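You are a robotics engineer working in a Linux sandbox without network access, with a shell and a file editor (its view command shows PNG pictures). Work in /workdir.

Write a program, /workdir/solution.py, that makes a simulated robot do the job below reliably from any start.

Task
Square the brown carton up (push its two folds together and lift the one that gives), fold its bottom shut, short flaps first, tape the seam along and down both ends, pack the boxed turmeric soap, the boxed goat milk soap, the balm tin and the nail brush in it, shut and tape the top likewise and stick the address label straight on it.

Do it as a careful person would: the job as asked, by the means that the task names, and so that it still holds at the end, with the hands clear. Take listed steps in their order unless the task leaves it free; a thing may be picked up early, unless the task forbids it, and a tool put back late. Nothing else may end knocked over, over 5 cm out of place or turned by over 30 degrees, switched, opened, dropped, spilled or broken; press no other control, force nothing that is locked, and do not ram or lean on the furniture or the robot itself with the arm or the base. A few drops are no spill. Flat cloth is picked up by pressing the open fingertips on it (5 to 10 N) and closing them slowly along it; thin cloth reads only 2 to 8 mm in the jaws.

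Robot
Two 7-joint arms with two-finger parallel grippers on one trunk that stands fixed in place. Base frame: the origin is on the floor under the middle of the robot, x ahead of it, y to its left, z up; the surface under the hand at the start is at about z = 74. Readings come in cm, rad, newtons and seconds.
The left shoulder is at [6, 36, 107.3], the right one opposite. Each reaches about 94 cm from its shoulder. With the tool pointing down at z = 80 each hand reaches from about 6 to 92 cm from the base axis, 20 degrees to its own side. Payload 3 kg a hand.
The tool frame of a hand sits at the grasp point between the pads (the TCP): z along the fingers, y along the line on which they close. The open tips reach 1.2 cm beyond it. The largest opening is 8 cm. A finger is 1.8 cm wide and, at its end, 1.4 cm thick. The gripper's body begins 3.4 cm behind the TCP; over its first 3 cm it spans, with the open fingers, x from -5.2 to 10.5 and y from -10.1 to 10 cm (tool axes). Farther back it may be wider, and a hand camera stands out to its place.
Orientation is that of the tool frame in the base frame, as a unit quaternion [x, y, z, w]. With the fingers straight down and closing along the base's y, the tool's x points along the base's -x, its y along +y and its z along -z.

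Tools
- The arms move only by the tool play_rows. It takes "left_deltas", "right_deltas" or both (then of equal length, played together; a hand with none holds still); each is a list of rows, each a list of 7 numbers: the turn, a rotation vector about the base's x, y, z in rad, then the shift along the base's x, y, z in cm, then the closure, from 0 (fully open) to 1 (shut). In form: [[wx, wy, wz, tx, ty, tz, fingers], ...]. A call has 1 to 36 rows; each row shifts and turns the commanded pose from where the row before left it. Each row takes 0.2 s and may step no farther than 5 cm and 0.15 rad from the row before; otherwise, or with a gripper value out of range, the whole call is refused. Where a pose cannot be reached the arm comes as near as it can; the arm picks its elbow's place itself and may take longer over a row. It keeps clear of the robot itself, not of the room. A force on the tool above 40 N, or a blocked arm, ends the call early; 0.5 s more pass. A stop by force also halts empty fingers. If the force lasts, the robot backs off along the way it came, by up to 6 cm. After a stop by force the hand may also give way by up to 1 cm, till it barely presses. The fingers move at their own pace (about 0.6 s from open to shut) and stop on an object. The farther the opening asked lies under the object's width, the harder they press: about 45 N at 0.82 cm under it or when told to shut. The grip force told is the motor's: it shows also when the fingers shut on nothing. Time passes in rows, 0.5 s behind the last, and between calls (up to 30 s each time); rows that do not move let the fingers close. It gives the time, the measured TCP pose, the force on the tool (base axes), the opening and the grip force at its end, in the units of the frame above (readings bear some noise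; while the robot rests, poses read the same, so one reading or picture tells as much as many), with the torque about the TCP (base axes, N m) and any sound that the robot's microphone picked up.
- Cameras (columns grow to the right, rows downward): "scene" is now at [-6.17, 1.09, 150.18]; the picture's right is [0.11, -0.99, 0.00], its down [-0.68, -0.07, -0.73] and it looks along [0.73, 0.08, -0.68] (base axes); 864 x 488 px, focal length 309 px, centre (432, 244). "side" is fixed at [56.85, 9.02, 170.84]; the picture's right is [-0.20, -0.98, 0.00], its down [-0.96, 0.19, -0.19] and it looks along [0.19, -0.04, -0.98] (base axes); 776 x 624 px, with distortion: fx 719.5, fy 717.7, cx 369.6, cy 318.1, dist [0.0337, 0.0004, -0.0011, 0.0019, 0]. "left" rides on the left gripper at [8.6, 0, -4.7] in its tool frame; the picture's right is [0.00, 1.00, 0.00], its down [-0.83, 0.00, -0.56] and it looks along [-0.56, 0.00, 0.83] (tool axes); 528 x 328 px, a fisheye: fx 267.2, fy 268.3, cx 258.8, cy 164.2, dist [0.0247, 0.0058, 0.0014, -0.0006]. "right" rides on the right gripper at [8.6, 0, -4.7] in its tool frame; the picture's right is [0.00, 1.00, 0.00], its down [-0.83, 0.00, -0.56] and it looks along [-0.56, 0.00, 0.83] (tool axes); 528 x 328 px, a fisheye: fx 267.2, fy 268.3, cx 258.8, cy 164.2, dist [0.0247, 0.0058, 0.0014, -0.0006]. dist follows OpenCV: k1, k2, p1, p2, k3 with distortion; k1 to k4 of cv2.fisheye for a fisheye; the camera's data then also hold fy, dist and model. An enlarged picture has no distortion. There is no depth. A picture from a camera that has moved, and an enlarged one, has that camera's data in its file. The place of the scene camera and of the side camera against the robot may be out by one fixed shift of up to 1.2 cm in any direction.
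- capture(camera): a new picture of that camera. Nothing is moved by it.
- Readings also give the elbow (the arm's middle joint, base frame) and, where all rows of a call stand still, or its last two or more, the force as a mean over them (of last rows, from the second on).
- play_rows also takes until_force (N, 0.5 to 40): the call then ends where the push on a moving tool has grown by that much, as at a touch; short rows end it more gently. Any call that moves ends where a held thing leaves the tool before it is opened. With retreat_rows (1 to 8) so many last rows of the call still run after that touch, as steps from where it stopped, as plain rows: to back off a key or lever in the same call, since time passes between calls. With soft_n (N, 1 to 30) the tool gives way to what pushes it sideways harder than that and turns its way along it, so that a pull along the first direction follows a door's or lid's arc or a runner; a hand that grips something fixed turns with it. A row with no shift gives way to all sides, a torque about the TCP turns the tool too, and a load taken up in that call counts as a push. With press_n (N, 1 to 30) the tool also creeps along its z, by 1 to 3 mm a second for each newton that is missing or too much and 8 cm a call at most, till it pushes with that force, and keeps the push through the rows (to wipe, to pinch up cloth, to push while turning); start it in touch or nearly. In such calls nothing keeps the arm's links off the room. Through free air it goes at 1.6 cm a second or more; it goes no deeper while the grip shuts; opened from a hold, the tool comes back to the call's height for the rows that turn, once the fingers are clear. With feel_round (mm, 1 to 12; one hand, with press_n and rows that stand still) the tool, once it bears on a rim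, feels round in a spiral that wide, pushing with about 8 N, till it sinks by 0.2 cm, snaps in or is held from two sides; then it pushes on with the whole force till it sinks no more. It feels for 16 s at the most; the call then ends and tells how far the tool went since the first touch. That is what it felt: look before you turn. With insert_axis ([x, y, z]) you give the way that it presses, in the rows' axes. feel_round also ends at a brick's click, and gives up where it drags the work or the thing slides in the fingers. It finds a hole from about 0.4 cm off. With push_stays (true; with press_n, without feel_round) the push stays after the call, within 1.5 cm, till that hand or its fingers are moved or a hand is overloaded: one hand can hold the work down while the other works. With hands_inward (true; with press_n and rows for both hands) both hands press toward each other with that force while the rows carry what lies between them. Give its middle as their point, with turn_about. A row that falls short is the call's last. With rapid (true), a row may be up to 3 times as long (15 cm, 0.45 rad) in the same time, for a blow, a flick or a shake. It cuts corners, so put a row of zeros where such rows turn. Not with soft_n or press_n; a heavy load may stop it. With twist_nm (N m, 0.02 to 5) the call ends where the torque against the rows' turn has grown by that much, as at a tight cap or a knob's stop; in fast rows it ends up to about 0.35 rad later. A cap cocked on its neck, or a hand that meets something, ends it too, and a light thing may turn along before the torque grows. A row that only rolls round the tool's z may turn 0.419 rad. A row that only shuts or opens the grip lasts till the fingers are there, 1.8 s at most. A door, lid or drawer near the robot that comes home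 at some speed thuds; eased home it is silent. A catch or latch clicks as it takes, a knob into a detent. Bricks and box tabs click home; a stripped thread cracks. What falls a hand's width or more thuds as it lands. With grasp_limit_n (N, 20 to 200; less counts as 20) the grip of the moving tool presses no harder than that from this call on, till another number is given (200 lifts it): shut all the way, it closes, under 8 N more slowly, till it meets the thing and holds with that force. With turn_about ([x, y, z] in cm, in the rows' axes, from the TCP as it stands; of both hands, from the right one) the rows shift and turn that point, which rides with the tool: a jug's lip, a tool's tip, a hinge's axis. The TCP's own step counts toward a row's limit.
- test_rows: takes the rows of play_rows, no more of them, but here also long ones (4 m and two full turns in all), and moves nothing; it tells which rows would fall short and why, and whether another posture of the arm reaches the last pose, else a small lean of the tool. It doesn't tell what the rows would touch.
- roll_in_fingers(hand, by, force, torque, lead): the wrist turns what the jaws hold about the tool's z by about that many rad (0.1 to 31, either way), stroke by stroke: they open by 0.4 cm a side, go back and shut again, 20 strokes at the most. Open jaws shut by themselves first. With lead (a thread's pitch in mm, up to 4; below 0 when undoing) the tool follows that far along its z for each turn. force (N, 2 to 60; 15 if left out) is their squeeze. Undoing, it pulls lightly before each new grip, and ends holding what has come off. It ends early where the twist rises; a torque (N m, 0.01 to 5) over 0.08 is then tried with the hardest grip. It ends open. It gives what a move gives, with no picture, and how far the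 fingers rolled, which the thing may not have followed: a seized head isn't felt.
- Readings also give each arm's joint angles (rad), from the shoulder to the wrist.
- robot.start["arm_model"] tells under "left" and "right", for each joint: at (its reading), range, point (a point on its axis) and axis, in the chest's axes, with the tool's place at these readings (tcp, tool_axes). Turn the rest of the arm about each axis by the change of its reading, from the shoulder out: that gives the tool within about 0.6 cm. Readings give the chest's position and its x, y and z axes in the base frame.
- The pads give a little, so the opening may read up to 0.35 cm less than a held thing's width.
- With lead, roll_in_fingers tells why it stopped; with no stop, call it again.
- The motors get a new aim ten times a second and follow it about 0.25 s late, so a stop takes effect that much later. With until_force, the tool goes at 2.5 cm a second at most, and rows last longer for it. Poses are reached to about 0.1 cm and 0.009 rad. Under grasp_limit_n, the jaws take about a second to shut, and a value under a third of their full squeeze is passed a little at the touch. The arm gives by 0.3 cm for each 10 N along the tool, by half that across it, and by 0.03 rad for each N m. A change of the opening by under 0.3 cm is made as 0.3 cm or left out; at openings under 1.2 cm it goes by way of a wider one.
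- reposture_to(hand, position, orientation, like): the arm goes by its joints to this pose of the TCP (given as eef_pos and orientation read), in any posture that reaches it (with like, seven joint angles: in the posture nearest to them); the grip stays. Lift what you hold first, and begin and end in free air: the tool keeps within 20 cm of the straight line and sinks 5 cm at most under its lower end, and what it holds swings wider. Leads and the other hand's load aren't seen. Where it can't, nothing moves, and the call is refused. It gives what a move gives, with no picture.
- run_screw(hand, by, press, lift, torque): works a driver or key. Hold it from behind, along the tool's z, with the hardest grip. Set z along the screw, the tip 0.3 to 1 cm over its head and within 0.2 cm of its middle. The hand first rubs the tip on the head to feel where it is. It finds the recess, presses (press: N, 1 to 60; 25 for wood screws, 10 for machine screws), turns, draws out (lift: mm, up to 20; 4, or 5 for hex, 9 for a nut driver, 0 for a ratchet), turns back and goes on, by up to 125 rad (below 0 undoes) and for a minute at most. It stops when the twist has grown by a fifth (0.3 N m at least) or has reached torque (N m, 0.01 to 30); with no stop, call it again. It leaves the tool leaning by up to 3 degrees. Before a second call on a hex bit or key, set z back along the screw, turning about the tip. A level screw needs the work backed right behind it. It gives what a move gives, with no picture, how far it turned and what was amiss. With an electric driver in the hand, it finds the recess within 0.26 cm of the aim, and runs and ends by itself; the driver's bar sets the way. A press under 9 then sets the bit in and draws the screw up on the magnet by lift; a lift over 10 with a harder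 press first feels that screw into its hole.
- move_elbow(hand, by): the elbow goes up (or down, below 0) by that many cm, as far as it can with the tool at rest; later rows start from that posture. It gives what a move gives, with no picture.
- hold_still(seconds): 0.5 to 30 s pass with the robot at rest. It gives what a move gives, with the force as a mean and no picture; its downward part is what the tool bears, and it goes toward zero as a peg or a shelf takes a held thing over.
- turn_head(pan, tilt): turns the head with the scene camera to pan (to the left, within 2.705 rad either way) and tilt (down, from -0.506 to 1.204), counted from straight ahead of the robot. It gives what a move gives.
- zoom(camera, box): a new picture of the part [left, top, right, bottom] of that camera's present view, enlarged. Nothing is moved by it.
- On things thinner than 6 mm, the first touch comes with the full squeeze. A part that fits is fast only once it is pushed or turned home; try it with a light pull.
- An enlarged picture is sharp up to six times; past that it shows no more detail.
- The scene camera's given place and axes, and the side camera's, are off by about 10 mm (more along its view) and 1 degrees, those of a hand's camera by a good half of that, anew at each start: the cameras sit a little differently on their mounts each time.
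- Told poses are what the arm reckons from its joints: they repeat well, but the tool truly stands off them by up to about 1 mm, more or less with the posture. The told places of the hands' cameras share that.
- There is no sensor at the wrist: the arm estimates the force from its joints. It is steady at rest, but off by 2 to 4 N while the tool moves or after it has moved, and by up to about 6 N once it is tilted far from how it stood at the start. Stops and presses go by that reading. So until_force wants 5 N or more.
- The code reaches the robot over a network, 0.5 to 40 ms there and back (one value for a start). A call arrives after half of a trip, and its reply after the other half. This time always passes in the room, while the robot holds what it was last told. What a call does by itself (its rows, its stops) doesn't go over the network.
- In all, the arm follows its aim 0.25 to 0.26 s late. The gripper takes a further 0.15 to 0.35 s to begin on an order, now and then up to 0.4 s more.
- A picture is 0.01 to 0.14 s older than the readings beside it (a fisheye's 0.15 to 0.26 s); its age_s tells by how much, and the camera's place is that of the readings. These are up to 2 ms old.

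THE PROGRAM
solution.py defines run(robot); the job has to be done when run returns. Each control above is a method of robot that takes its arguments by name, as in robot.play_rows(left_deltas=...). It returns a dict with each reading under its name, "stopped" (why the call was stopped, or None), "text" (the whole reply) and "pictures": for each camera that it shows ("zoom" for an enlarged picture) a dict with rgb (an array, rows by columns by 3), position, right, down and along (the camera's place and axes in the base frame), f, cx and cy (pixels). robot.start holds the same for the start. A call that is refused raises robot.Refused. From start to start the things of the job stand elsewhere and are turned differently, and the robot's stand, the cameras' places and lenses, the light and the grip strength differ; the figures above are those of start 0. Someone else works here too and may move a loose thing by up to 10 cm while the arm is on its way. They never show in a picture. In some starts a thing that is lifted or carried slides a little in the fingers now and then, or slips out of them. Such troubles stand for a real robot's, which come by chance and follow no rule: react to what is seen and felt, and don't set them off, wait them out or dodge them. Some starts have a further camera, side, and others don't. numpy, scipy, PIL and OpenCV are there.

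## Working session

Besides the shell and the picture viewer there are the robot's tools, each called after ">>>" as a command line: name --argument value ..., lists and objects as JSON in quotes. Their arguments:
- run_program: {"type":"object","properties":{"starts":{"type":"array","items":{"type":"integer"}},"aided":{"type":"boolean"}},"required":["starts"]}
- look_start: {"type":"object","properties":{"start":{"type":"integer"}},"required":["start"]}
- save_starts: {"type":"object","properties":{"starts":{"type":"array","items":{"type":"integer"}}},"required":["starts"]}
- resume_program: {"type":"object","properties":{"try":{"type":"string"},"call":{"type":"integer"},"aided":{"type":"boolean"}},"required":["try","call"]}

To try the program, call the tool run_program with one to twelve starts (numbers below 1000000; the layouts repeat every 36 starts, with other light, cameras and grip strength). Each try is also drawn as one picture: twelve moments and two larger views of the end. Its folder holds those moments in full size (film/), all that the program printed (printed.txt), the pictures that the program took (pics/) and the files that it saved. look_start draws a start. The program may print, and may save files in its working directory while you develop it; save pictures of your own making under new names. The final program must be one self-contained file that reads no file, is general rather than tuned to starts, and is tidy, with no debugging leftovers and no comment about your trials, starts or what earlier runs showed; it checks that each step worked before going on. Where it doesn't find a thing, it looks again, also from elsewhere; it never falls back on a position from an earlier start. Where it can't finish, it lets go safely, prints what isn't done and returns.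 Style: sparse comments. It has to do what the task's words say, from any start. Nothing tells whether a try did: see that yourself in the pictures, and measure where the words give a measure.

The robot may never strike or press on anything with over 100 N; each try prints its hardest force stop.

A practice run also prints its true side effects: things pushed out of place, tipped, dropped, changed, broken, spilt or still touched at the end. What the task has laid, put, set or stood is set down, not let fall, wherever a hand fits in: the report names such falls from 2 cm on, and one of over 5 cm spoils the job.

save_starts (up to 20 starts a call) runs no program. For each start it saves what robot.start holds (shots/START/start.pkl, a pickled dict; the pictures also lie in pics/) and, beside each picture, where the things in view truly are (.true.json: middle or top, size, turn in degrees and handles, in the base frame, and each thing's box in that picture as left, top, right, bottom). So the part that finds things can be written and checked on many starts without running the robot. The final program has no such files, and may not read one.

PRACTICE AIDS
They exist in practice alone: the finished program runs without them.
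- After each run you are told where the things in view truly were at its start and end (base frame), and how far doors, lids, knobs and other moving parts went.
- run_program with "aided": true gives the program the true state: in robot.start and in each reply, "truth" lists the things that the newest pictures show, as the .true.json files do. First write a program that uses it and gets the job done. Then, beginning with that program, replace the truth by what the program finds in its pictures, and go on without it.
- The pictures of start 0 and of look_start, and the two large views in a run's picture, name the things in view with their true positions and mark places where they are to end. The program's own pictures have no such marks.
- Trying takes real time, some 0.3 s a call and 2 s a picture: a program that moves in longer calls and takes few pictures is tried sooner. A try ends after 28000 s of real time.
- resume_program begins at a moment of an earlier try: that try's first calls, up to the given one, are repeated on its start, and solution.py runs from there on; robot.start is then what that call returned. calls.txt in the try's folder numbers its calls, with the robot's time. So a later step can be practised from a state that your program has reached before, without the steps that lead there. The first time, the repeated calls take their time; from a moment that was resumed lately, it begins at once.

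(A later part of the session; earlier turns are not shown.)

```bash
cd /workdir && cat dev/p1.py
```

```text
EDGE=54
def run(robot):
    b=Bot(robot)
    C,ex,ey=start_carton(robot)
    HL=lambda ey:frame(-Z,x=ey); HR=lambda ey:frame(-Z,x=-ey)
    def pts(C,ey,h): return C+5*ey+Z*(2.0+h),C-15*ey+Z*(2.45+h)
    l,r=pts(C,ey,8); b.go(left=(l,HL(ey),1),right=(r,HR(ey),1),w=.14)
    l,r=pts(C,ey,.7); b.go(left=(l,),right=(r,),v=1.5); b.show()
    l,r=pts(C,ey,-.9); b.go(left=(l,),right=(r,),v=.4); b.show()
    C1=A(EDGE+8.2,2,74)
    l,r=pts(C1,Y,-.9); b.go(left=(l,HL(Y)),right=(r,HR(Y)),v=.7); b.show()
    l,r=pts(C1,Y,3); b.go(left=(l,),right=(r,),v=1)
    C,ex,ey,a=lying(b)
    g=.4
    def poses(tl,zl,tr,zr):
        RL=rot(ex,-tl)@HL(ey); RR=rot(ex,tr)@HR(ey)
        el=C+11*ey; el[2]=zl; er=C-26*ey; er[2]=zr
        return el-RL@A(-.9,0,1.2),RL,er-RR@A(-.9,0,1.2),RR
    pl,RL,pr,RR=poses(8,74.28,-8,74.6)
    b.go(left=[(pl+ey+3*Z,RL,g),(pl+ey+.5*Z,),(pl+ey,)],right=[(pr-ey+3*Z,RR,g),(pr-ey+.5*Z,),(pr-ey,)],v=1.5); b.show()
    pl,RL,pr,RR=poses(8,74.28,8,74.82)
    b.go(left=(pl+.6*ey,RL),right=(pr-.6*ey,RR),v=1)
    b.go(left=(pl-.4*ey,),right=(pr+.4*ey,),v=.3)
    for o in (.5,.8,1.1,1.4,1.7):
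        b.go(left=(pl-o*ey,),right=(pr+o*ey+1.5*Z,),v=.3); _,_,_,a=lying(b,o)
        if a>4: break
    def at(a): t=np.radians(a); return (pr+ey*(15-15*np.cos(t))+Z*(15*np.sin(t)-.52+.4),)
    b.go(left=(pl-.1*ey,),right=[(at(8)[0]+.3*ey,)],v=.5)
    b.go(right=[at(x) for x in range(12,53,4)],v=1.1); lying(b,'top')
    b.last=robot.hold_still(seconds=6); lying(b,'held')
    b.go(right=[at(x) for x in range(48,19,-4)]+[(at(18)[0]-2*ey,)],v=1.1)
    b.go(left=[(pl+.7*ey+2*Z,),(pl+4*ey+22*Z,)],right=[(at(18)[0]-3*ey+3*Z,),(A(50,-20,98),)])
    C,ex,ey,a=lying(b,'rel')
    M=C-11*ey+.35*Z
    def pinch(a,back=0,s=4.0):
        t=np.radians(a); u=-ey*np.cos(t)+Z*np.sin(t); n=np.cross(ex,-u)
        n=ey*np.sin(t)+Z*np.cos(t)
        return (M+s*u-.175*n-ex*(12.2-1.0+back),frame(ex,x=u))
    p,R=pinch(a,5)
    b.repo('right',p+A(0,-3,17),pinch(60)[1],like=[0.78,0.6,0.06,2.48,-2.31,1.66,0.4]); b.show(); print(b.q('right'))
    b.go(right=[(p+8*Z,R),(p,R,.7)],w=.14); b.show(); print(b.q('right'))
    b.go(right=pinch(a),v=1); b.cap('right'); b.go(right=(None,None,1)); b.show()
    b.go(right=[pinch(x) for x in np.linspace(a,90,12)],w=.12); lying(b,90); print(b.q('right'))
    b.go(right=[pinch(x) for x in np.linspace(90,133,8)],w=.12); lying(b,133); print(b.q('right'),b.last['right_ft_torque'],b.last['right_width'])
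    b.last=robot.hold_still(seconds=12); lying(b,'held')
    sh=lambda x,dy:(pinch(x)[0]+dy*ey,pinch(x)[1])
    b.go(right=[pinch(x) for x in np.linspace(133,90,8)]+[sh(90,-3)],w=.1,v=1); state(b,'back')
    b.go(right=(None,None,.6))
    p,R=sh(90,-3); b.go(right=(p-4.5*ex,),left=(A(48,36,105),)); C,ex,ey,a=lying(b,'out')
    R=frame(ex,x=-ey); p=C-11.0*ex+15.5*Z
    b.go(right=[(p-4.5*ex,R,.5)],w=.14); b.go(right=(p,),v=1.2); b.go(right=(None,None,1)); b.show(); print(b.q('right'))
    Cc=C+7.85*Z; off=R.T@(Cc-p); R0=R
    def hold(c,Q): return (c-Q@R0@off,Q@R0)
    G1=A(65.5,-4,86.3)
    W=[hold(Cc+4*Z,np.eye(3))]+[hold(Cc+(G1-Cc)*u+Z*(4+4*np.sin(np.pi*u)),rot(Z,-108*u**2)@rot(Y,90*u)) for u in np.linspace(0,1,13)[1:]]
    b.go(right=W,v=2,w=.12); state(b,'air'); print(b.q('right'),b.last['right_elbow'])
    Q=rot(Z,-108)@rot(Y,90)
    b.go(right=[hold(G1+1.2*Z,Q),hold(G1+.1*Z,Q)],v=.7); b.show()
    b.go(right=(None,None,.5)); b.go(right=(b.p['right']+A(0,0,5),))
    G,u,v=standing(b,'free')
    zh=86.4+4.45
    G,u,v=close_flaps(b,G,u,v,86.4)
    tape(b,G,u,v,86.4)
    flip(b)
def many(W): return {h:[w[h] for w in W] for h in SIDES}
def close_flaps(b,G,u,v,zc,fs=0,fl=0):
    zh=zc+4.45; zl=zc+4.8
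    def sf(a,h,w=8,lam=18):
        o={}
        for hd,n,x,l in (('left',u,v,lam),('right',-u,-v,0)):
            Q=rot(np.cross(Z,n),-l); R=Q@frame(-Z,x=x)
            o[hd]=(G-11.2*n+a*n+(zh+h)*Z+Q@(1.2*Z-w/2*n),R,1-w/8)
        return o
    for n in (u,-u):
        H=G-11.2*n+zh*Z; R=frame(-Z,x=-v)
        def at(f,r=7.25): t=np.radians(f); return (H+r*np.cos(t)*Z+7.5*np.sin(t)*n+1.2*Z,R,1)
        b.go(right=[(b.p['right']*A(1,1,0)+(zh+11)*Z,),at(fs,9.5)],w=.14)
        b.go(right=[at(f) for f in [fs]+list(range(0,21,5))+[30,40,50,60,68]],v=.6); b.last=b.r.hold_still(seconds=1)
    b.go(right=[(b.p['right']+5*Z,),sf(1.6,8.5)['right']]); G,u,v=standing(b,'dragged'); G=centre(b)*A(1,1,0)
    b.go(**sf(1.6,8.5),w=.14)
    for W in (((1.7,5.4),(2.7,4.4),(2.8,2),(2.6,0)),((2.2,-2),(1.6,-3.8))):
        b.go(**many([sf(*w) for w in W]),v=.6); state(b,W[-1])
    b.last=b.r.hold_still(seconds=4)
    b.go(**many([sf(2.2,-1),sf(2.2,9.5)]),v=1.5); G,u,v=standing(b,'up')
    def lf(f,r,gam=38,du=-2,gap=1.35):
        o={}; t=np.radians(f); g=np.radians(gam)
        for h,s in (('left',1),('right',-1)):
            R=frame(-s*v*np.cos(g)-Z*np.sin(g),x=s*v*np.sin(g)-Z*np.cos(g))
            c=G+du*u+s*v*(7.67-r*np.sin(t)+gap*np.cos(t))+Z*(zl+r*np.cos(t)+gap*np.sin(t))
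            o[h]=(c-R@A(0,0,.3),R,.4)
        return o
    b.go(left=[(A(50,22,106),)])
    if fl:
        b.go(**lf(0,12,80,gap=9.5),w=.14); b.go(**lf(0,2.5,80,gap=9.5),v=1.5); state(b,'by')
        b.go(**many([lf(0,2.8,80,gap=6),lf(0,4.5,70,gap=3.4)]),v=.6); state(b,'half'); b.go(**many([lf(0,5.5,50,gap=1.9),lf(0,5.5)]),v=.6); state(b,'0')
    else: b.go(**lf(0,11,gap=10),w=.14); b.go(**lf(0,5.5,gap=2.5))
    b.go(**many([lf(*w) for w in ((15,5.5),(30,5.2),(50,4.5),(70,4),(80,3.6),(94,3.6))]),v=.5); state(b,'shut')
    b.last=b.r.hold_still(seconds=4)
    b.go(**many([lf(60,4.5),lf(30,5,gap=3),lf(20,7,gap=8)]),v=1.5)
    return standing(b,'rel')
def tape(b,G,u,v,zc):
    zt=zc+5.0
    def hold(a,h,lean=35):
        R=rot(v,-lean)@frame(-Z,x=-u); return (G+a*u+(zt+h)*Z-R@A(.9,0,1.2),R,0)
    b.go(right=(A(62,-36,98),DOWN,.3),w=.14); t=find(b,'gun',('right','side','scene'))
    b.go(left=[hold(-3,8)],w=.14); b.go(left=hold(-3,-.6),v=.6); state(b,'held'); print(b.q('left'))
    G,u,v=standing(b,'again')
    Rg=rot(Z,t['yaw']); pg=A(*t['handles'][0])+Rg@A(4,0,0)
    def gs(tag):
        for c in ('side',):
            b.cap(c); t=[t for t in b.tr if 'gun' in t['name']]
            if t: break
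        if not t: print(tag,'no gun',b.last['right_width']); return
        t=t[0]; R=b.R['right']; p=b.pos('right')
        print(tag,'handle',R.T@(A(*t['handles'][0])-p),'centre',R.T@(A(*t['centre'])-p),b.last['right_width'],b.last['right_gripper_force'],b.force('right'),b.last['right_ft_torque'])
    b.go(right=[(pg+8*Z,Rg@DOWN)]); b.go(right=(pg,),v=1.2); b.go(right=(None,None,1)); gs('grip')
    def gun(a,z,beta):
        t=np.radians(beta); x=u*np.cos(t)-Z*np.sin(t); y=u*np.sin(t)+Z*np.cos(t)
        return (G+a*u+(zt+z)*Z-19.5*x+3.45*y,frame(v,x=-x))
    b.go(right=[(pg+2*Z,)],v=.6); p,R=gun(15,3,88)
    b.go(right=[(pg+6*Z,),(A(64,-36,104),),(p-18*v,R),(p,)],v=2,w=.1); gs('there')
    def st(tag):
        T,_=state(b,tag,quiet=True); t=[t for t in b.tr if 'gun' in t['name']]
        c=T.get('inside') or {}; x=b.R['right']; m=Rot.from_quat(b.last['right_orientation']).as_matrix()
        F=b.force('right'); Fl=b.force('left')
        print(tag,'F',A(F@u,F@v,F[2]),'M %.2f'%(np.array(b.last['right_ft_torque'])@v),'w',b.last['right_width'],'Fl',A(Fl@u,Fl@v,Fl[2]),c.get('top'),c.get('yaw'),[round(T[k]['now']) for k in sorted(T) if 'bottom' in k],t and t[0]['foot_top_z'],[x['name'] for x in b.tr if 'tape' in x['name'] and 'gun' not in x['name'] and 'mat' not in x['name']])
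    b.go(right=gun(14.5,-5,94),left=hold(-3,-1.2),v=1); st('by'); G,u,v=standing(b)
    for a in (13,12.6,12.3,12,11.7):
        b.go(right=gun(a,-5,94),v=.3); st(a)
    b.go(right=gun(11.7,-1,94),v=.4); st('top')
    b.go(right=[gun(11.7,-.3,94),gun(11.5,.4,94),gun(11,.7,92),gun(10,.8,90)],v=.3); st('corner')
    for a in (8,6):
        b.go(right=gun(a,.75,88),v=.5); st(a)
    def side(a,w,h,gam=55):
        g=np.radians(gam); R=frame(-v*np.cos(g)-Z*np.sin(g),x=v*np.sin(g)-Z*np.cos(g))
        return (G+a*u+w*v+(zt+h)*Z-R@A(.9,0,1.2),R,.5)
    b.go(left=hold(-3,2),v=.7); st('lifted')
    b.go(left=[(hold(-4,4)[0]+6*v,),side(-2,11,4),side(0,5.8,1.5)],w=.14); st('side'); b.cap('left'); print(b.q('left'))
    b.go(left=side(0,5.8,-.8),v=.5); st('pressed')
    for a,be in ((0,80),(-5,72),(-10,60)):
        b.go(right=gun(a,.75,be),v=.8); st(a)
    b.look('side',G+zt*Z,18)
    b.go(right=[gun(-11.3,.8,62),gun(-12.4,1.0,58),gun(-13.3,.3,45),gun(-13.6,-1,28)],v=.6,w=.06); st('corner'); print(b.q('right'))
    for a in (-13.1,-12.8,-12.5,-12.3):
        b.go(right=gun(a,-1,28),v=.3); st(a)
    for z in (-4,-7):
        b.go(right=gun(a,z,28),v=.5); st(z)
    b.look('scene',G-11*u+zt*Z,16)
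    for be in (40,44,47,50,53):
        b.go(right=gun(a-.3,-7,be),v=1,w=.05); snap='snap' in b.last['text']; st(be)
        if snap: break
    b.go(right=gun(-16,-6,be),v=.6); st('away')
    p,R=gun(-16,-2,be)
    b.go(right=[(p-14*v+5*u,R),(A(60,-38,96),Rg@DOWN),(pg+5*Z,)],v=2,w=.1); b.go(right=(pg+.05*Z,),v=.6); b.go(right=(None,None,.3)); b.go(right=(pg+14*Z,))
    b.go(left=[side(0,7,3),side(-3,16,10)]); state(b,'done'); b.look('scene',G-11*u+(zt-4)*Z,14)
def clasp(G,a,pitch,half,gam=9,g=.55):
    f=np.cross(a,Z); t,k=np.radians([pitch,gam]); w=-Z*np.cos(t)+f*np.sin(t); o={}
    for h,s in (('left',1),('right',-1)):
        R=frame(-s*a*np.cos(k)+w*np.sin(k),x=-s*a*np.sin(k)-w*np.cos(k)); o[h]=(G+s*a*half-R@A(.9,0,1.2),R,g)
    return o
def centre(b,tag=''):
    T,a=state(b,tag); P={k:A(*T[k]['centre']) for k in ('','back wall','left wall','right wall') if k in T}
    if 'left wall' in P and 'right wall' in P: return (P['left wall']+P['right wall'])/2
    if '' in P and 'back wall' in P: return (P['']+P['back wall'])/2
    print('no centre',list(T))
def flip(b):
    G,u,v=standing(b); c=centre(b); print(c)
    def sq(tag):
        print(tag,'squeeze %.1f'%((b.force('left')-b.force('right'))@v/2),b.force('left'),b.force('right'),b.q('left'),b.q('right'))
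    if b.R['left'][2,0]<.3: b.go(left=[(A(60,24,102),DOWN),(A(62,20,102),frame(-Z,x=-v))],right=[(A(58,-30,100),DOWN),(A(58,-26,102),frame(-Z,x=Y))],w=.14)
    b.go(**clasp(c+8*Z,v,20,14),w=.14)
    box=np.array([[a,z] for a in (-11.35,11.35) for z in (7.4,-10.0)])
    P=c*A(1,1,0)+84.0*Z
    for p0,goal,t0 in ((48,A(63,-3,0),0),(62,A(66,-4,0),90)):
        b.go(**clasp(P,v,p0,9.2),w=.14); sq('open')
        b.go(**clasp(P,v,p0,7.45),v=.3); sq('shut')
        W=[]
        for k in np.linspace(0,1,10):
            t=np.radians(t0+90*k); low=(-box[:,0]*np.sin(t)+box[:,1]*np.cos(t)).min()
            q=P+(goal-P)*k; q[2]=74-low+1.5; W.append(clasp(q,v,p0-90*k,7.45))
        b.go(**many(W[:5]),v=1.2,w=.08); sq('mid'); state(b)
        b.go(**many(W[5:]),v=1.2,w=.08); sq('end'); state(b)
        P=q-1.5*Z; b.go(**clasp(P,v,p0-90,7.45),v=.4); b.go(**clasp(P,v,p0-90,9.2),v=.6); state(b,'set')
    b.go(**clasp(P+5*Z,v,-20,12)); b.go(**clasp(P+20*Z,v,0,18,40)); print(centre(b,'up')); b.look('scene',P,20)
def find(b,key,cams):
    for c in cams:
        b.cap(c); t=[t for t in b.tr if key in t['name']]
        if t: return t[0]

def flare(b,G,u,v,top=100):
    zl=83.8
    def fl(f,r,gam=72,off=.9):
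        o={}; t=np.radians(f); g=np.radians(gam)
        for h,s in (('left',1),('right',-1)):
            R=frame(-s*v*np.cos(g)-Z*np.sin(g),x=s*v*np.sin(g)-Z*np.cos(g))
            c=G+s*v*(7.67+r*np.sin(t)-off*np.cos(t))+Z*(zl+r*np.cos(t)+off*np.sin(t))
            o[h]=(c-R@A(0,0,.5),R,.6)
        return o
    b.go(**fl(0,12,85,2.2),w=.14); b.go(**fl(0,6.3,85,2.2),v=1); state(b,'in')
    b.go(**many([fl(f,6.0,85,1.1) for f in (5,20,40,60)]+[fl(f,5.6,85,1.0) for f in (80,top)]),v=.7); b.last=b.r.hold_still(seconds=4); state(b,top)
    b.go(**many([fl(70,5.6,85,1.5),fl(45,6,85,2),fl(20,14,85,2)]),v=1.2); state(b,'flared')
def tilted(d,tau):
    t=np.radians(tau); return frame(-Z*np.cos(t)+d*np.sin(t),x=d*np.cos(t)+Z*np.sin(t))
def flare_short(b,G,u,v):
    zh=83.45
    def sf(a,h,w=8,lam=18):
        o={}
        for hd,n,x,l in (('left',u,v,lam),('right',-u,-v,0)):
            Q=rot(np.cross(Z,n),-l); R=Q@frame(-Z,x=x)
            o[hd]=(G-11.2*n+a*n+(zh+h)*Z+Q@(1.2*Z-w/2*n),R,1-w/8)
        return o
    b.go(**sf(3,11),w=.14); b.go(**sf(2.6,6.2),v=1); state(b,'in')
    b.go(**many([sf(1.4,6.2),sf(-1.6,5.0)]),v=.6); state(b,'out'); b.last=b.r.hold_still(seconds=2)
    b.go(**many([sf(1.4,6.2),sf(2.6,11)]),v=1.5); state(b,'rest')
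def pack(b,G,u,v):
    b.go(right=(A(55,-34,102),DOWN),left=(A(56,34,104),DOWN),w=.14)
    b.go(left=[(A(58,24,104),frame(-Z,x=-X)@rot(Z,0)),(A(58,24,104),frame(-Z,x=-Y))],w=.14)
    todo=list((('turmeric',5.6,2.6,-2.5,74.7,25,-1),('goat',5.6,2.6,-2.5,77.3,22,-1),('tin',5.4,2.6,4.0,74.9,15,1),('brush',3.6,2.9,-2.2,79.8,15,-1)))
    while todo:
        name,wid,h,w,base,tau,sgn=todo[0]
        t=find(b,name,('left','scene','side')); c=A(*t['centre']); print(name,c,t['yaw'])
        d=rot(Z,t['yaw'])@X; d=-d*np.sign(d[1])
        if name=='tin': d=X
        R=tilted(d,tau)
        if name=='brush': R=rot(np.cross(np.cross(d,Z),Z),10)@R; print(R[:,2])
        dz=.6 if name!='tin' else .2
        p=c*A(1,1,0)+(74.5+h-dz)*Z; g=1-min(8,wid+2.2)/8
        if name=='tin': b.go(left=[(A(58,26,102),DOWN),(A(62,26,100),frame(-Z,x=Y))],w=.14)
        if name=='brush': b.go(left=[(A(60,24,102),DOWN)],w=.14)
        b.go(left=[(p+14*Z,R,g),(p+4*Z,)],w=.14); b.go(left=(p,),v=1); b.cap('left')
        b.go(left=(None,None,1),grasp_limit_n=20); b.show('grip',['left']); print(b.q('left'),b.last['left_gripper_force'])
        b.go(left=(p+3*Z,),v=1)
        R=tilted(sgn*v,tau); q=G+w*v+(base+h-dz)*Z
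        b.go(left=[(p*A(1,1,0)+96*Z,),(q*A(1,1,0)+96*Z,R),(q*A(1,1,0)+89*Z,)],w=.14); b.show('over',['left'])
        if b.last['left_width']<2: print('LOST'); b.go(left=[(A(58,26,102),frame(-Z,x=-Y),0)],w=.14); continue
        todo.pop(0)
        b.go(left=(q,),v=1,until_force=8); b.show('down',['left'])
        if wid==5.6: q=q-1.2*v; b.go(left=(q,),v=.4); b.show('flush',['left'])
        b.go(left=(None,None,g)); b.go(left=[(q+4*Z,),(q*A(1,1,0)+98*Z,)],v=1.5)
        t=find(b,name,('left','scene','side')); G=centre(b)*A(1,1,0)
        if t: e=A(*t['centre'])-G; print('   ->',e@u,e@v,e[2],t['yaw'],t.get('tilt'))
def close2(b,G,u,v,zc,f0=0):
    zh=zc+4.45; zl=zc+4.8
    def sf(a,h,w=8,lam=18):
        o={}
        for hd,n,x,l in (('left',u,v,lam),('right',-u,-v,0)):
            Q=rot(np.cross(Z,n),-l); R=Q@frame(-Z,x=x)
            o[hd]=(G-11.2*n+a*n+(zh+h)*Z+Q@(1.2*Z-w/2*n),R,1-w/8)
        return o
    b.go(**sf(-4.5,11),w=.14); b.go(**sf(-4.5,6),v=1.5)
    for W in (((-1,6),(1.7,5.4)),((2.7,4.4),(2.8,2)),((2.6,0),),((2.2,-2),(1.6,-3.8))):
        b.go(**many([sf(*w) for w in W]),v=.6); state(b,W[-1])
    b.last=b.r.hold_still(seconds=4)
    b.go(**many([sf(2.2,-1),sf(2.2,9.5)]),v=1.5); state(b,'up')
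    def lf(f,r,gam=38,du=-2,gap=1.35):
        o={}; t=np.radians(f); g=np.radians(gam)
        for h,s in (('left',1),('right',-1)):
            R=frame(-s*v*np.cos(g)-Z*np.sin(g),x=s*v*np.sin(g)-Z*np.cos(g))
            c=G+du*u+s*v*(7.67-r*np.sin(t)+gap*np.cos(t))+Z*(zl+r*np.cos(t)+gap*np.sin(t))
            o[h]=(c-R@A(0,0,.3),R,.4)
        return o
    b.go(left=[(A(50,22,106),)]); b.go(**lf(0,9,gap=12),w=.14)
    if f0<0:
        b.go(**lf(-60,9.5,gam=20,gap=2.0),w=.14); state(b,'by');  print(b.q('left'),b.q('right'))
        b.go(**many([lf(-60,6,gam=15,gap=1.6)]),v=.7); state(b,'under')
        b.go(**many([lf(-40,5.5,gam=15),lf(-20,5.5,gam=25),lf(0,5.5)]),v=.7); state(b,'0')
    else: b.go(**lf(0,5.5,gap=2.5))
    for k in range(2):
        b.go(**many([lf(*w) for w in ((15,5.5),(30,5.2),(50,4.5),(70,4),(80,3.6),(94,3.6))][2*k:]),v=.5); state(b,'shut')
        b.last=b.r.hold_still(seconds=4)
        b.go(**many([lf(60,4.5),lf(30,5,gap=3)]),v=1.5); state(b,'let')
    b.go(**lf(20,7,gap=8),v=1.5)
    return standing(b,'rel')

def label(b,G,u,v):
    b.go(left=[(A(60,26,102),DOWN),(A(66,26,100),frame(-Z,x=-Y))],right=(A(55,-34,102),DOWN),w=.14)
    t=find(b,'address',('left','side','scene')); c=A(*t['centre'])
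    e=rot(Z,t['yaw']+90)@X; E=c-5.7*e
    def hand(tip,e,phi,g):
        k=np.radians(phi); R=frame(e*np.cos(k)-Z*np.sin(k),x=-np.cross(Z,e)); return (tip-1.2*R[:,2],R,g)
    def see(tag):
        b.cap('left'); t=find(b,'address',('side','scene','left'))
        if t: d=A(*t['centre'])-G; print(tag,A(d@u,d@v,d[2]),t['yaw'],t['tilt'],t['foot_top_z'],b.force('left'),b.last['left_width'])
    b.go(left=[hand(E-4*e+8*Z,e,40,.6),hand(E-2*e+.5*Z,e,40,.6)],w=.14)
    b.go(left=hand(E+1.4*e+.5*Z,e,40,.6),v=.7); b.go(left=(None,None,1)); see('shut')
    b.go(left=[hand(E+d*e+h*Z,e,40,1) for d,h in ((1.6,1.5),(2.5,4),(3,7),(2,10),(-4,14))],v=.8); see('off')
    T=lambda a,h:G+a*u+3.85*v+(84+h)*Z
    b.go(left=hand(T(-1,12),u,40,1),v=2); see('over'); b.look('scene',T(0,3),14)
    for a,h,phi in ((-1,8,40),(-1.5,6.5,40),(-3,4,42),(-4.1,1.3,45)):
        b.go(left=hand(T(a,h),u,phi,1),v=.6); see((a,h))
    b.look('scene',T(0,0),12); print(b.q('left'))
```

```bash
cd /workdir && cat dev/b.sh dev/e.py dev/dbg.py dev/rec.py dev/off.py dev/sheet.py; ls runs | tail -20
```

```text
#!/bin/bash
cd /workdir; dev/mk.sh src/*.py dev/dbg.py "$@"
def run(robot):
    job=Job(robot)
    for step in (job.survey,job.open_folds,job.square,job.stand_up,job.fold_short_flaps,job.fold_long_flaps):
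        try: step()
        except Failed as e: print(step.__name__,e); return
        dbg('DONE',step.__name__,job.arms.reply['t'])
import sys as _sys
np.set_printoptions(precision=2, suppress=True, linewidth=220)
_D=open('dbg.txt','w'); _T={}
def dbg(*a):
    r=_REC[0]; _print(f'[{r._k if r else 0}]',*a,file=_D,flush=True)
def _where():
    f=_sys._getframe(2); o=[]
    while f and len(o)<1:
        if 'self' in f.f_locals and isinstance(f.f_locals['self'],Job) and f.f_code.co_name not in ('search','search_with','<lambda>'): o.append(f'{f.f_code.co_name}:{f.f_lineno}')
        f=f.f_back
    return ' '.join(o)
def _carton():
    T={k[13:]:t for k,t in _T.items() if 'carton' in k}; s=''
    P={k:np.array(T[k]['centre']) for k in ('','back wall','left wall','right wall') if k in T}
    for a,b in (('left wall','right wall'),('','back wall')):
        if a in P and b in P: s+=f'mid {(P[a]+P[b])/2} '; break
    if '' in T: s+=f"front {T['']['centre']} yaw {T['']['yaw']} tilt {T[''].get('tilt')} "
    elif 'inside' in T: s+=f"in {T['inside']['top']} yaw {T['inside']['yaw']} "
    w=[T[k]['now'] if k!='back wall' else 180-T[k]['now'] for k in ('left wall','right wall','back wall') if k in T]
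    return s+(f'th {w[0]:.1f} ' if w else '')+' '.join(f"{k[0] if k[:2]!='ba' else 'k'}{k.split()[1][0].upper()}{t['now']:.0f}" for k,t in sorted(T.items()) if 'flap' in k)
def _true(key):
    if key=='carton': return _carton()
    return ' '.join(f"{t.get('centre')} yaw {t.get('yaw')} tilt {t.get('tilt')} {t.get('handles','')}" for k,t in _T.items() if key in k)
def _hook():
    look,play=Arms.look,Arms.play
    def look2(self,*h):
        n=len(_SEEN); v=look(self,*h); _T.clear()
        for r in _SEEN[n:]: _T.update({t['name']:t for t in r})
        return v
    def play2(self,steps,options):
        ok=play(self,steps,options); r=self.reply
        ex=[l for l in r['text'].split('\n') if not l.startswith(('t:','left_','right_','chest','head','left joints allow','right joints allow','stops so'))]
        dbg('  go',_where(),f"t{r['t']}",*[f"{h[0]} {np.array(r[h+'_eef_pos'])} F{np.round(r[h+'_force']).astype(int)} w{r[h+'_width']}" for h in HANDS if h in steps[0]],*(['>>']+ex if ex else []))
        return ok
    Arms.look,Arms.play=look2,play2
    for name,key in (('locate_lying','carton'),('locate_standing','carton'),('locate_gun','tape gun'),('locate_label','address'),('locate_good',None)):
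        def mk(f,name,key):
            def g(*a,**k):
                x,q=f(*a,**k); dbg('SEE',_where(),name[7:],x,'%.2f'%q,'| TRUE',_true(key or a[0])); return x,q
            return g
        globals()[name]=mk(globals()[name],name,key)
_SEEN=[]
_hook()
import pickle as _pk, os as _os
class _Rec:
    """dev only: logs replies; on a resume, replays the logged ones first"""
    def __init__(s,robot,log=None,n=0):
        s._r=robot; s.Refused=robot.Refused; s._old=[]; s._n=n; s._k=0; s._f=open('log.pkl','wb'); s.start=robot.start; s._warned=False
        if log:
            f=open(log,'rb')
            while True:
                try: s._old.append(_pk.load(f))
                except EOFError: break
            s.start=s._old.pop(0)
        _pk.dump(s.start,s._f)
    @property
    def replaying(s): return s._k<s._n
    def __getattr__(s,name):
        def call(**kw):
            if s._k<s._n:
                nm,okw,r=s._old.pop(0)
                assert nm==name,('replay differs',s._k+1,nm,name)
                if not s._warned and not _same(okw,kw): _print('!! replay args differ at call',s._k+1,name); s._warned=True
            else:
                try: r=getattr(s._r,name)(**kw)
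                except s.Refused as e: r=('refused',str(e))
            s._k+=1
            if name=='capture' and '_SEEN' in globals(): _SEEN.append(r.get('truth') or [])
            _pk.dump((name,kw,r),s._f); s._f.flush()
            if isinstance(r,tuple): raise s.Refused(r[1])
            return r
        return call
def _same(a,b):
    if set(a)!=set(b): return False
    for k in a:
        try:
            if np.shape(a[k])!=np.shape(b[k]) or not np.allclose(a[k],b[k],atol=2e-2): return False
        except TypeError:
            if a[k]!=b[k]: return False
    return True
_print=print
_REC=[None]
def print(*a,**k):
    r=_REC[0]
    if r is not None and r.replaying: return
    _print(f'[{r._k if r else 0}]',*a,**k,flush=True)
def _wrap(fn,log,n):
    def run(robot):
        _REC[0]=_Rec(robot,log,n); fn(_REC[0])
    return run
import sys,glob,time; sys.path.insert(0,'/workdir/dev')
import cam
for f in sorted(glob.glob('/workdir/src/[a-d]_*.py')): exec(compile(open(f).read(),f,'exec'))
np.set_printoptions(precision=2, suppress=True, linewidth=170)
def load(name):
    L=cam.logs(name); eyes={}; V={'left':[],'right':[]}; T={t['name']:t for t in L[0].get('truth',[])}
    last=L[0]
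    for i,(nm,kw,r) in enumerate(L[1:],1):
        if isinstance(r,dict) and 'left_width' in r: last=r
        if nm=='capture' and kw['camera'] in V:
            h=kw['camera']; s=r['pictures'][h]
            if h not in eyes: eyes[h]=Eye(s)
            v=View(eyes[h],s,last[h+'_width']); v.n=i; v.h=h; v.reply=last; v.truth={t['name']:t for t in r.get('truth',[])}
            V[h].append(v)
            for k,t in v.truth.items(): T.setdefault(k,t)
    return V,eyes,T
def draw(v,solids=None,tone=None):
    im=v.rgb[:,:,::-1].astype(np.uint8).copy() if tone is None else cv2.cvtColor((v.tone(tone)*255).astype(np.uint8),cv2.COLOR_GRAY2BGR)
    im[~v.valid]=im[~v.valid]//2+np.array([90,0,0],np.uint8)
    if solids is not None:
        e,t,p,n=v.outline(solids)
        for q in p: cv2.circle(im,(int(round(q[0])),int(round(q[1]))),1,(255,0,255),-1)
    cv2.putText(im,f'{v.n}{v.h[0]}',(3,16),0,.6,(0,255,255),2)
    return im
def show(ims,cols=3,w=520,out='/workdir/dev/s.png'):
    ims=[cv2.resize(i,(w,int(i.shape[0]*w/i.shape[1])),interpolation=cv2.INTER_AREA) for i in ims]
    H=max(i.shape[0] for i in ims); S=np.zeros(((len(ims)+cols-1)//cols*H,cols*w,3),np.uint8)
    for k,i in enumerate(ims): S[k//cols*H:k//cols*H+i.shape[0],k%cols*w:k%cols*w+w]=i
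    cv2.imwrite(out,S)
SURVEY=sorted(x.split('/')[-1] for x in glob.glob('/workdir/runs/061_*'))
def calib(V,E):
    for h,size in (('left',(24,19)),('right',(33,19))):
        P,q=spot(V[h][:1],'green',rectangle(*size),[MAT],vec(70,32*SIDE[h]),14,gap=1.2)
        x,q2=fit(lambda x:[slab(x,*size,TABLE,MAT)],P,(2,2,8),V[h],'green',eye=E[h],reaches=(20,14,9,5,3,3))
        if q<.7 or q2<.7: print('calib',h,q,q2)
def ortho(v,o,yaw,rx,ry,k=25):
    a=np.arange(rx[0]*k,rx[1]*k)/k; b=np.arange(ry[1]*k,ry[0]*k,-1)/k
    P=o+a[None,:,None]*heading(yaw)+b[:,None,None]*heading(yaw+90)
    uv=v.project(P).astype(np.float32); im=cv2.remap(v.rgb[:,:,::-1].astype(np.uint8),uv[...,0],uv[...,1],cv2.INTER_CUBIC)
    st=2 if k>=12 else 5
    for i in range(int(np.ceil(rx[0]/st))*st,int(rx[1])+1,st):
        x=int((i-rx[0])*k); cv2.line(im,(x,0),(x,8),(255,255,0),1); cv2.putText(im,str(i),(x-6,20),0,.38,(0,255,255),1)
    for i in range(int(np.ceil(ry[0]/st))*st,int(ry[1])+1,st):
        y=int((ry[1]-i)*k); cv2.line(im,(0,y),(8,y),(255,255,0),1); cv2.putText(im,str(i),(10,y+4),0,.38,(0,255,255),1)
    return im
import sys,cv2,numpy as np
def sheet(files,out,cols,w):
    ims=[]
    for f in files:
        im=cv2.imread(f)
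        if im is None: continue
        h=int(im.shape[0]*w/im.shape[1]); im=cv2.resize(im,(w,h),interpolation=cv2.INTER_AREA if w<im.shape[1] else cv2.INTER_CUBIC)
        cv2.putText(im,'/'.join(f.split('/')[-3:]).replace('/pics','').replace('.png',''),(3,14),0,0.45,(0,0,0),3)
        cv2.putText(im,'/'.join(f.split('/')[-3:]).replace('/pics','').replace('.png',''),(3,14),0,0.45,(0,255,255),1)
        ims.append(im)
    H=max(i.shape[0] for i in ims)
    rows=(len(ims)+cols-1)//cols
    S=np.zeros((rows*H,cols*w,3),np.uint8)
    for k,i in enumerate(ims): S[k//cols*H:k//cols*H+i.shape[0],k%cols*w:k%cols*w+w]=i
    cv2.imwrite(out,S)
if __name__=='__main__':
    sheet(sys.argv[4:],sys.argv[1],int(sys.argv[2]),int(sys.argv[3]))
051_start26
052_start26
053_start26
054_start26
055_start26
056_start26
057_start26
058_start26
059_start26
060_start26
061_start0
061_start13
061_start17
061_start21
061_start26
061_start3
061_start30
061_start8
062_start21
062_start8
```

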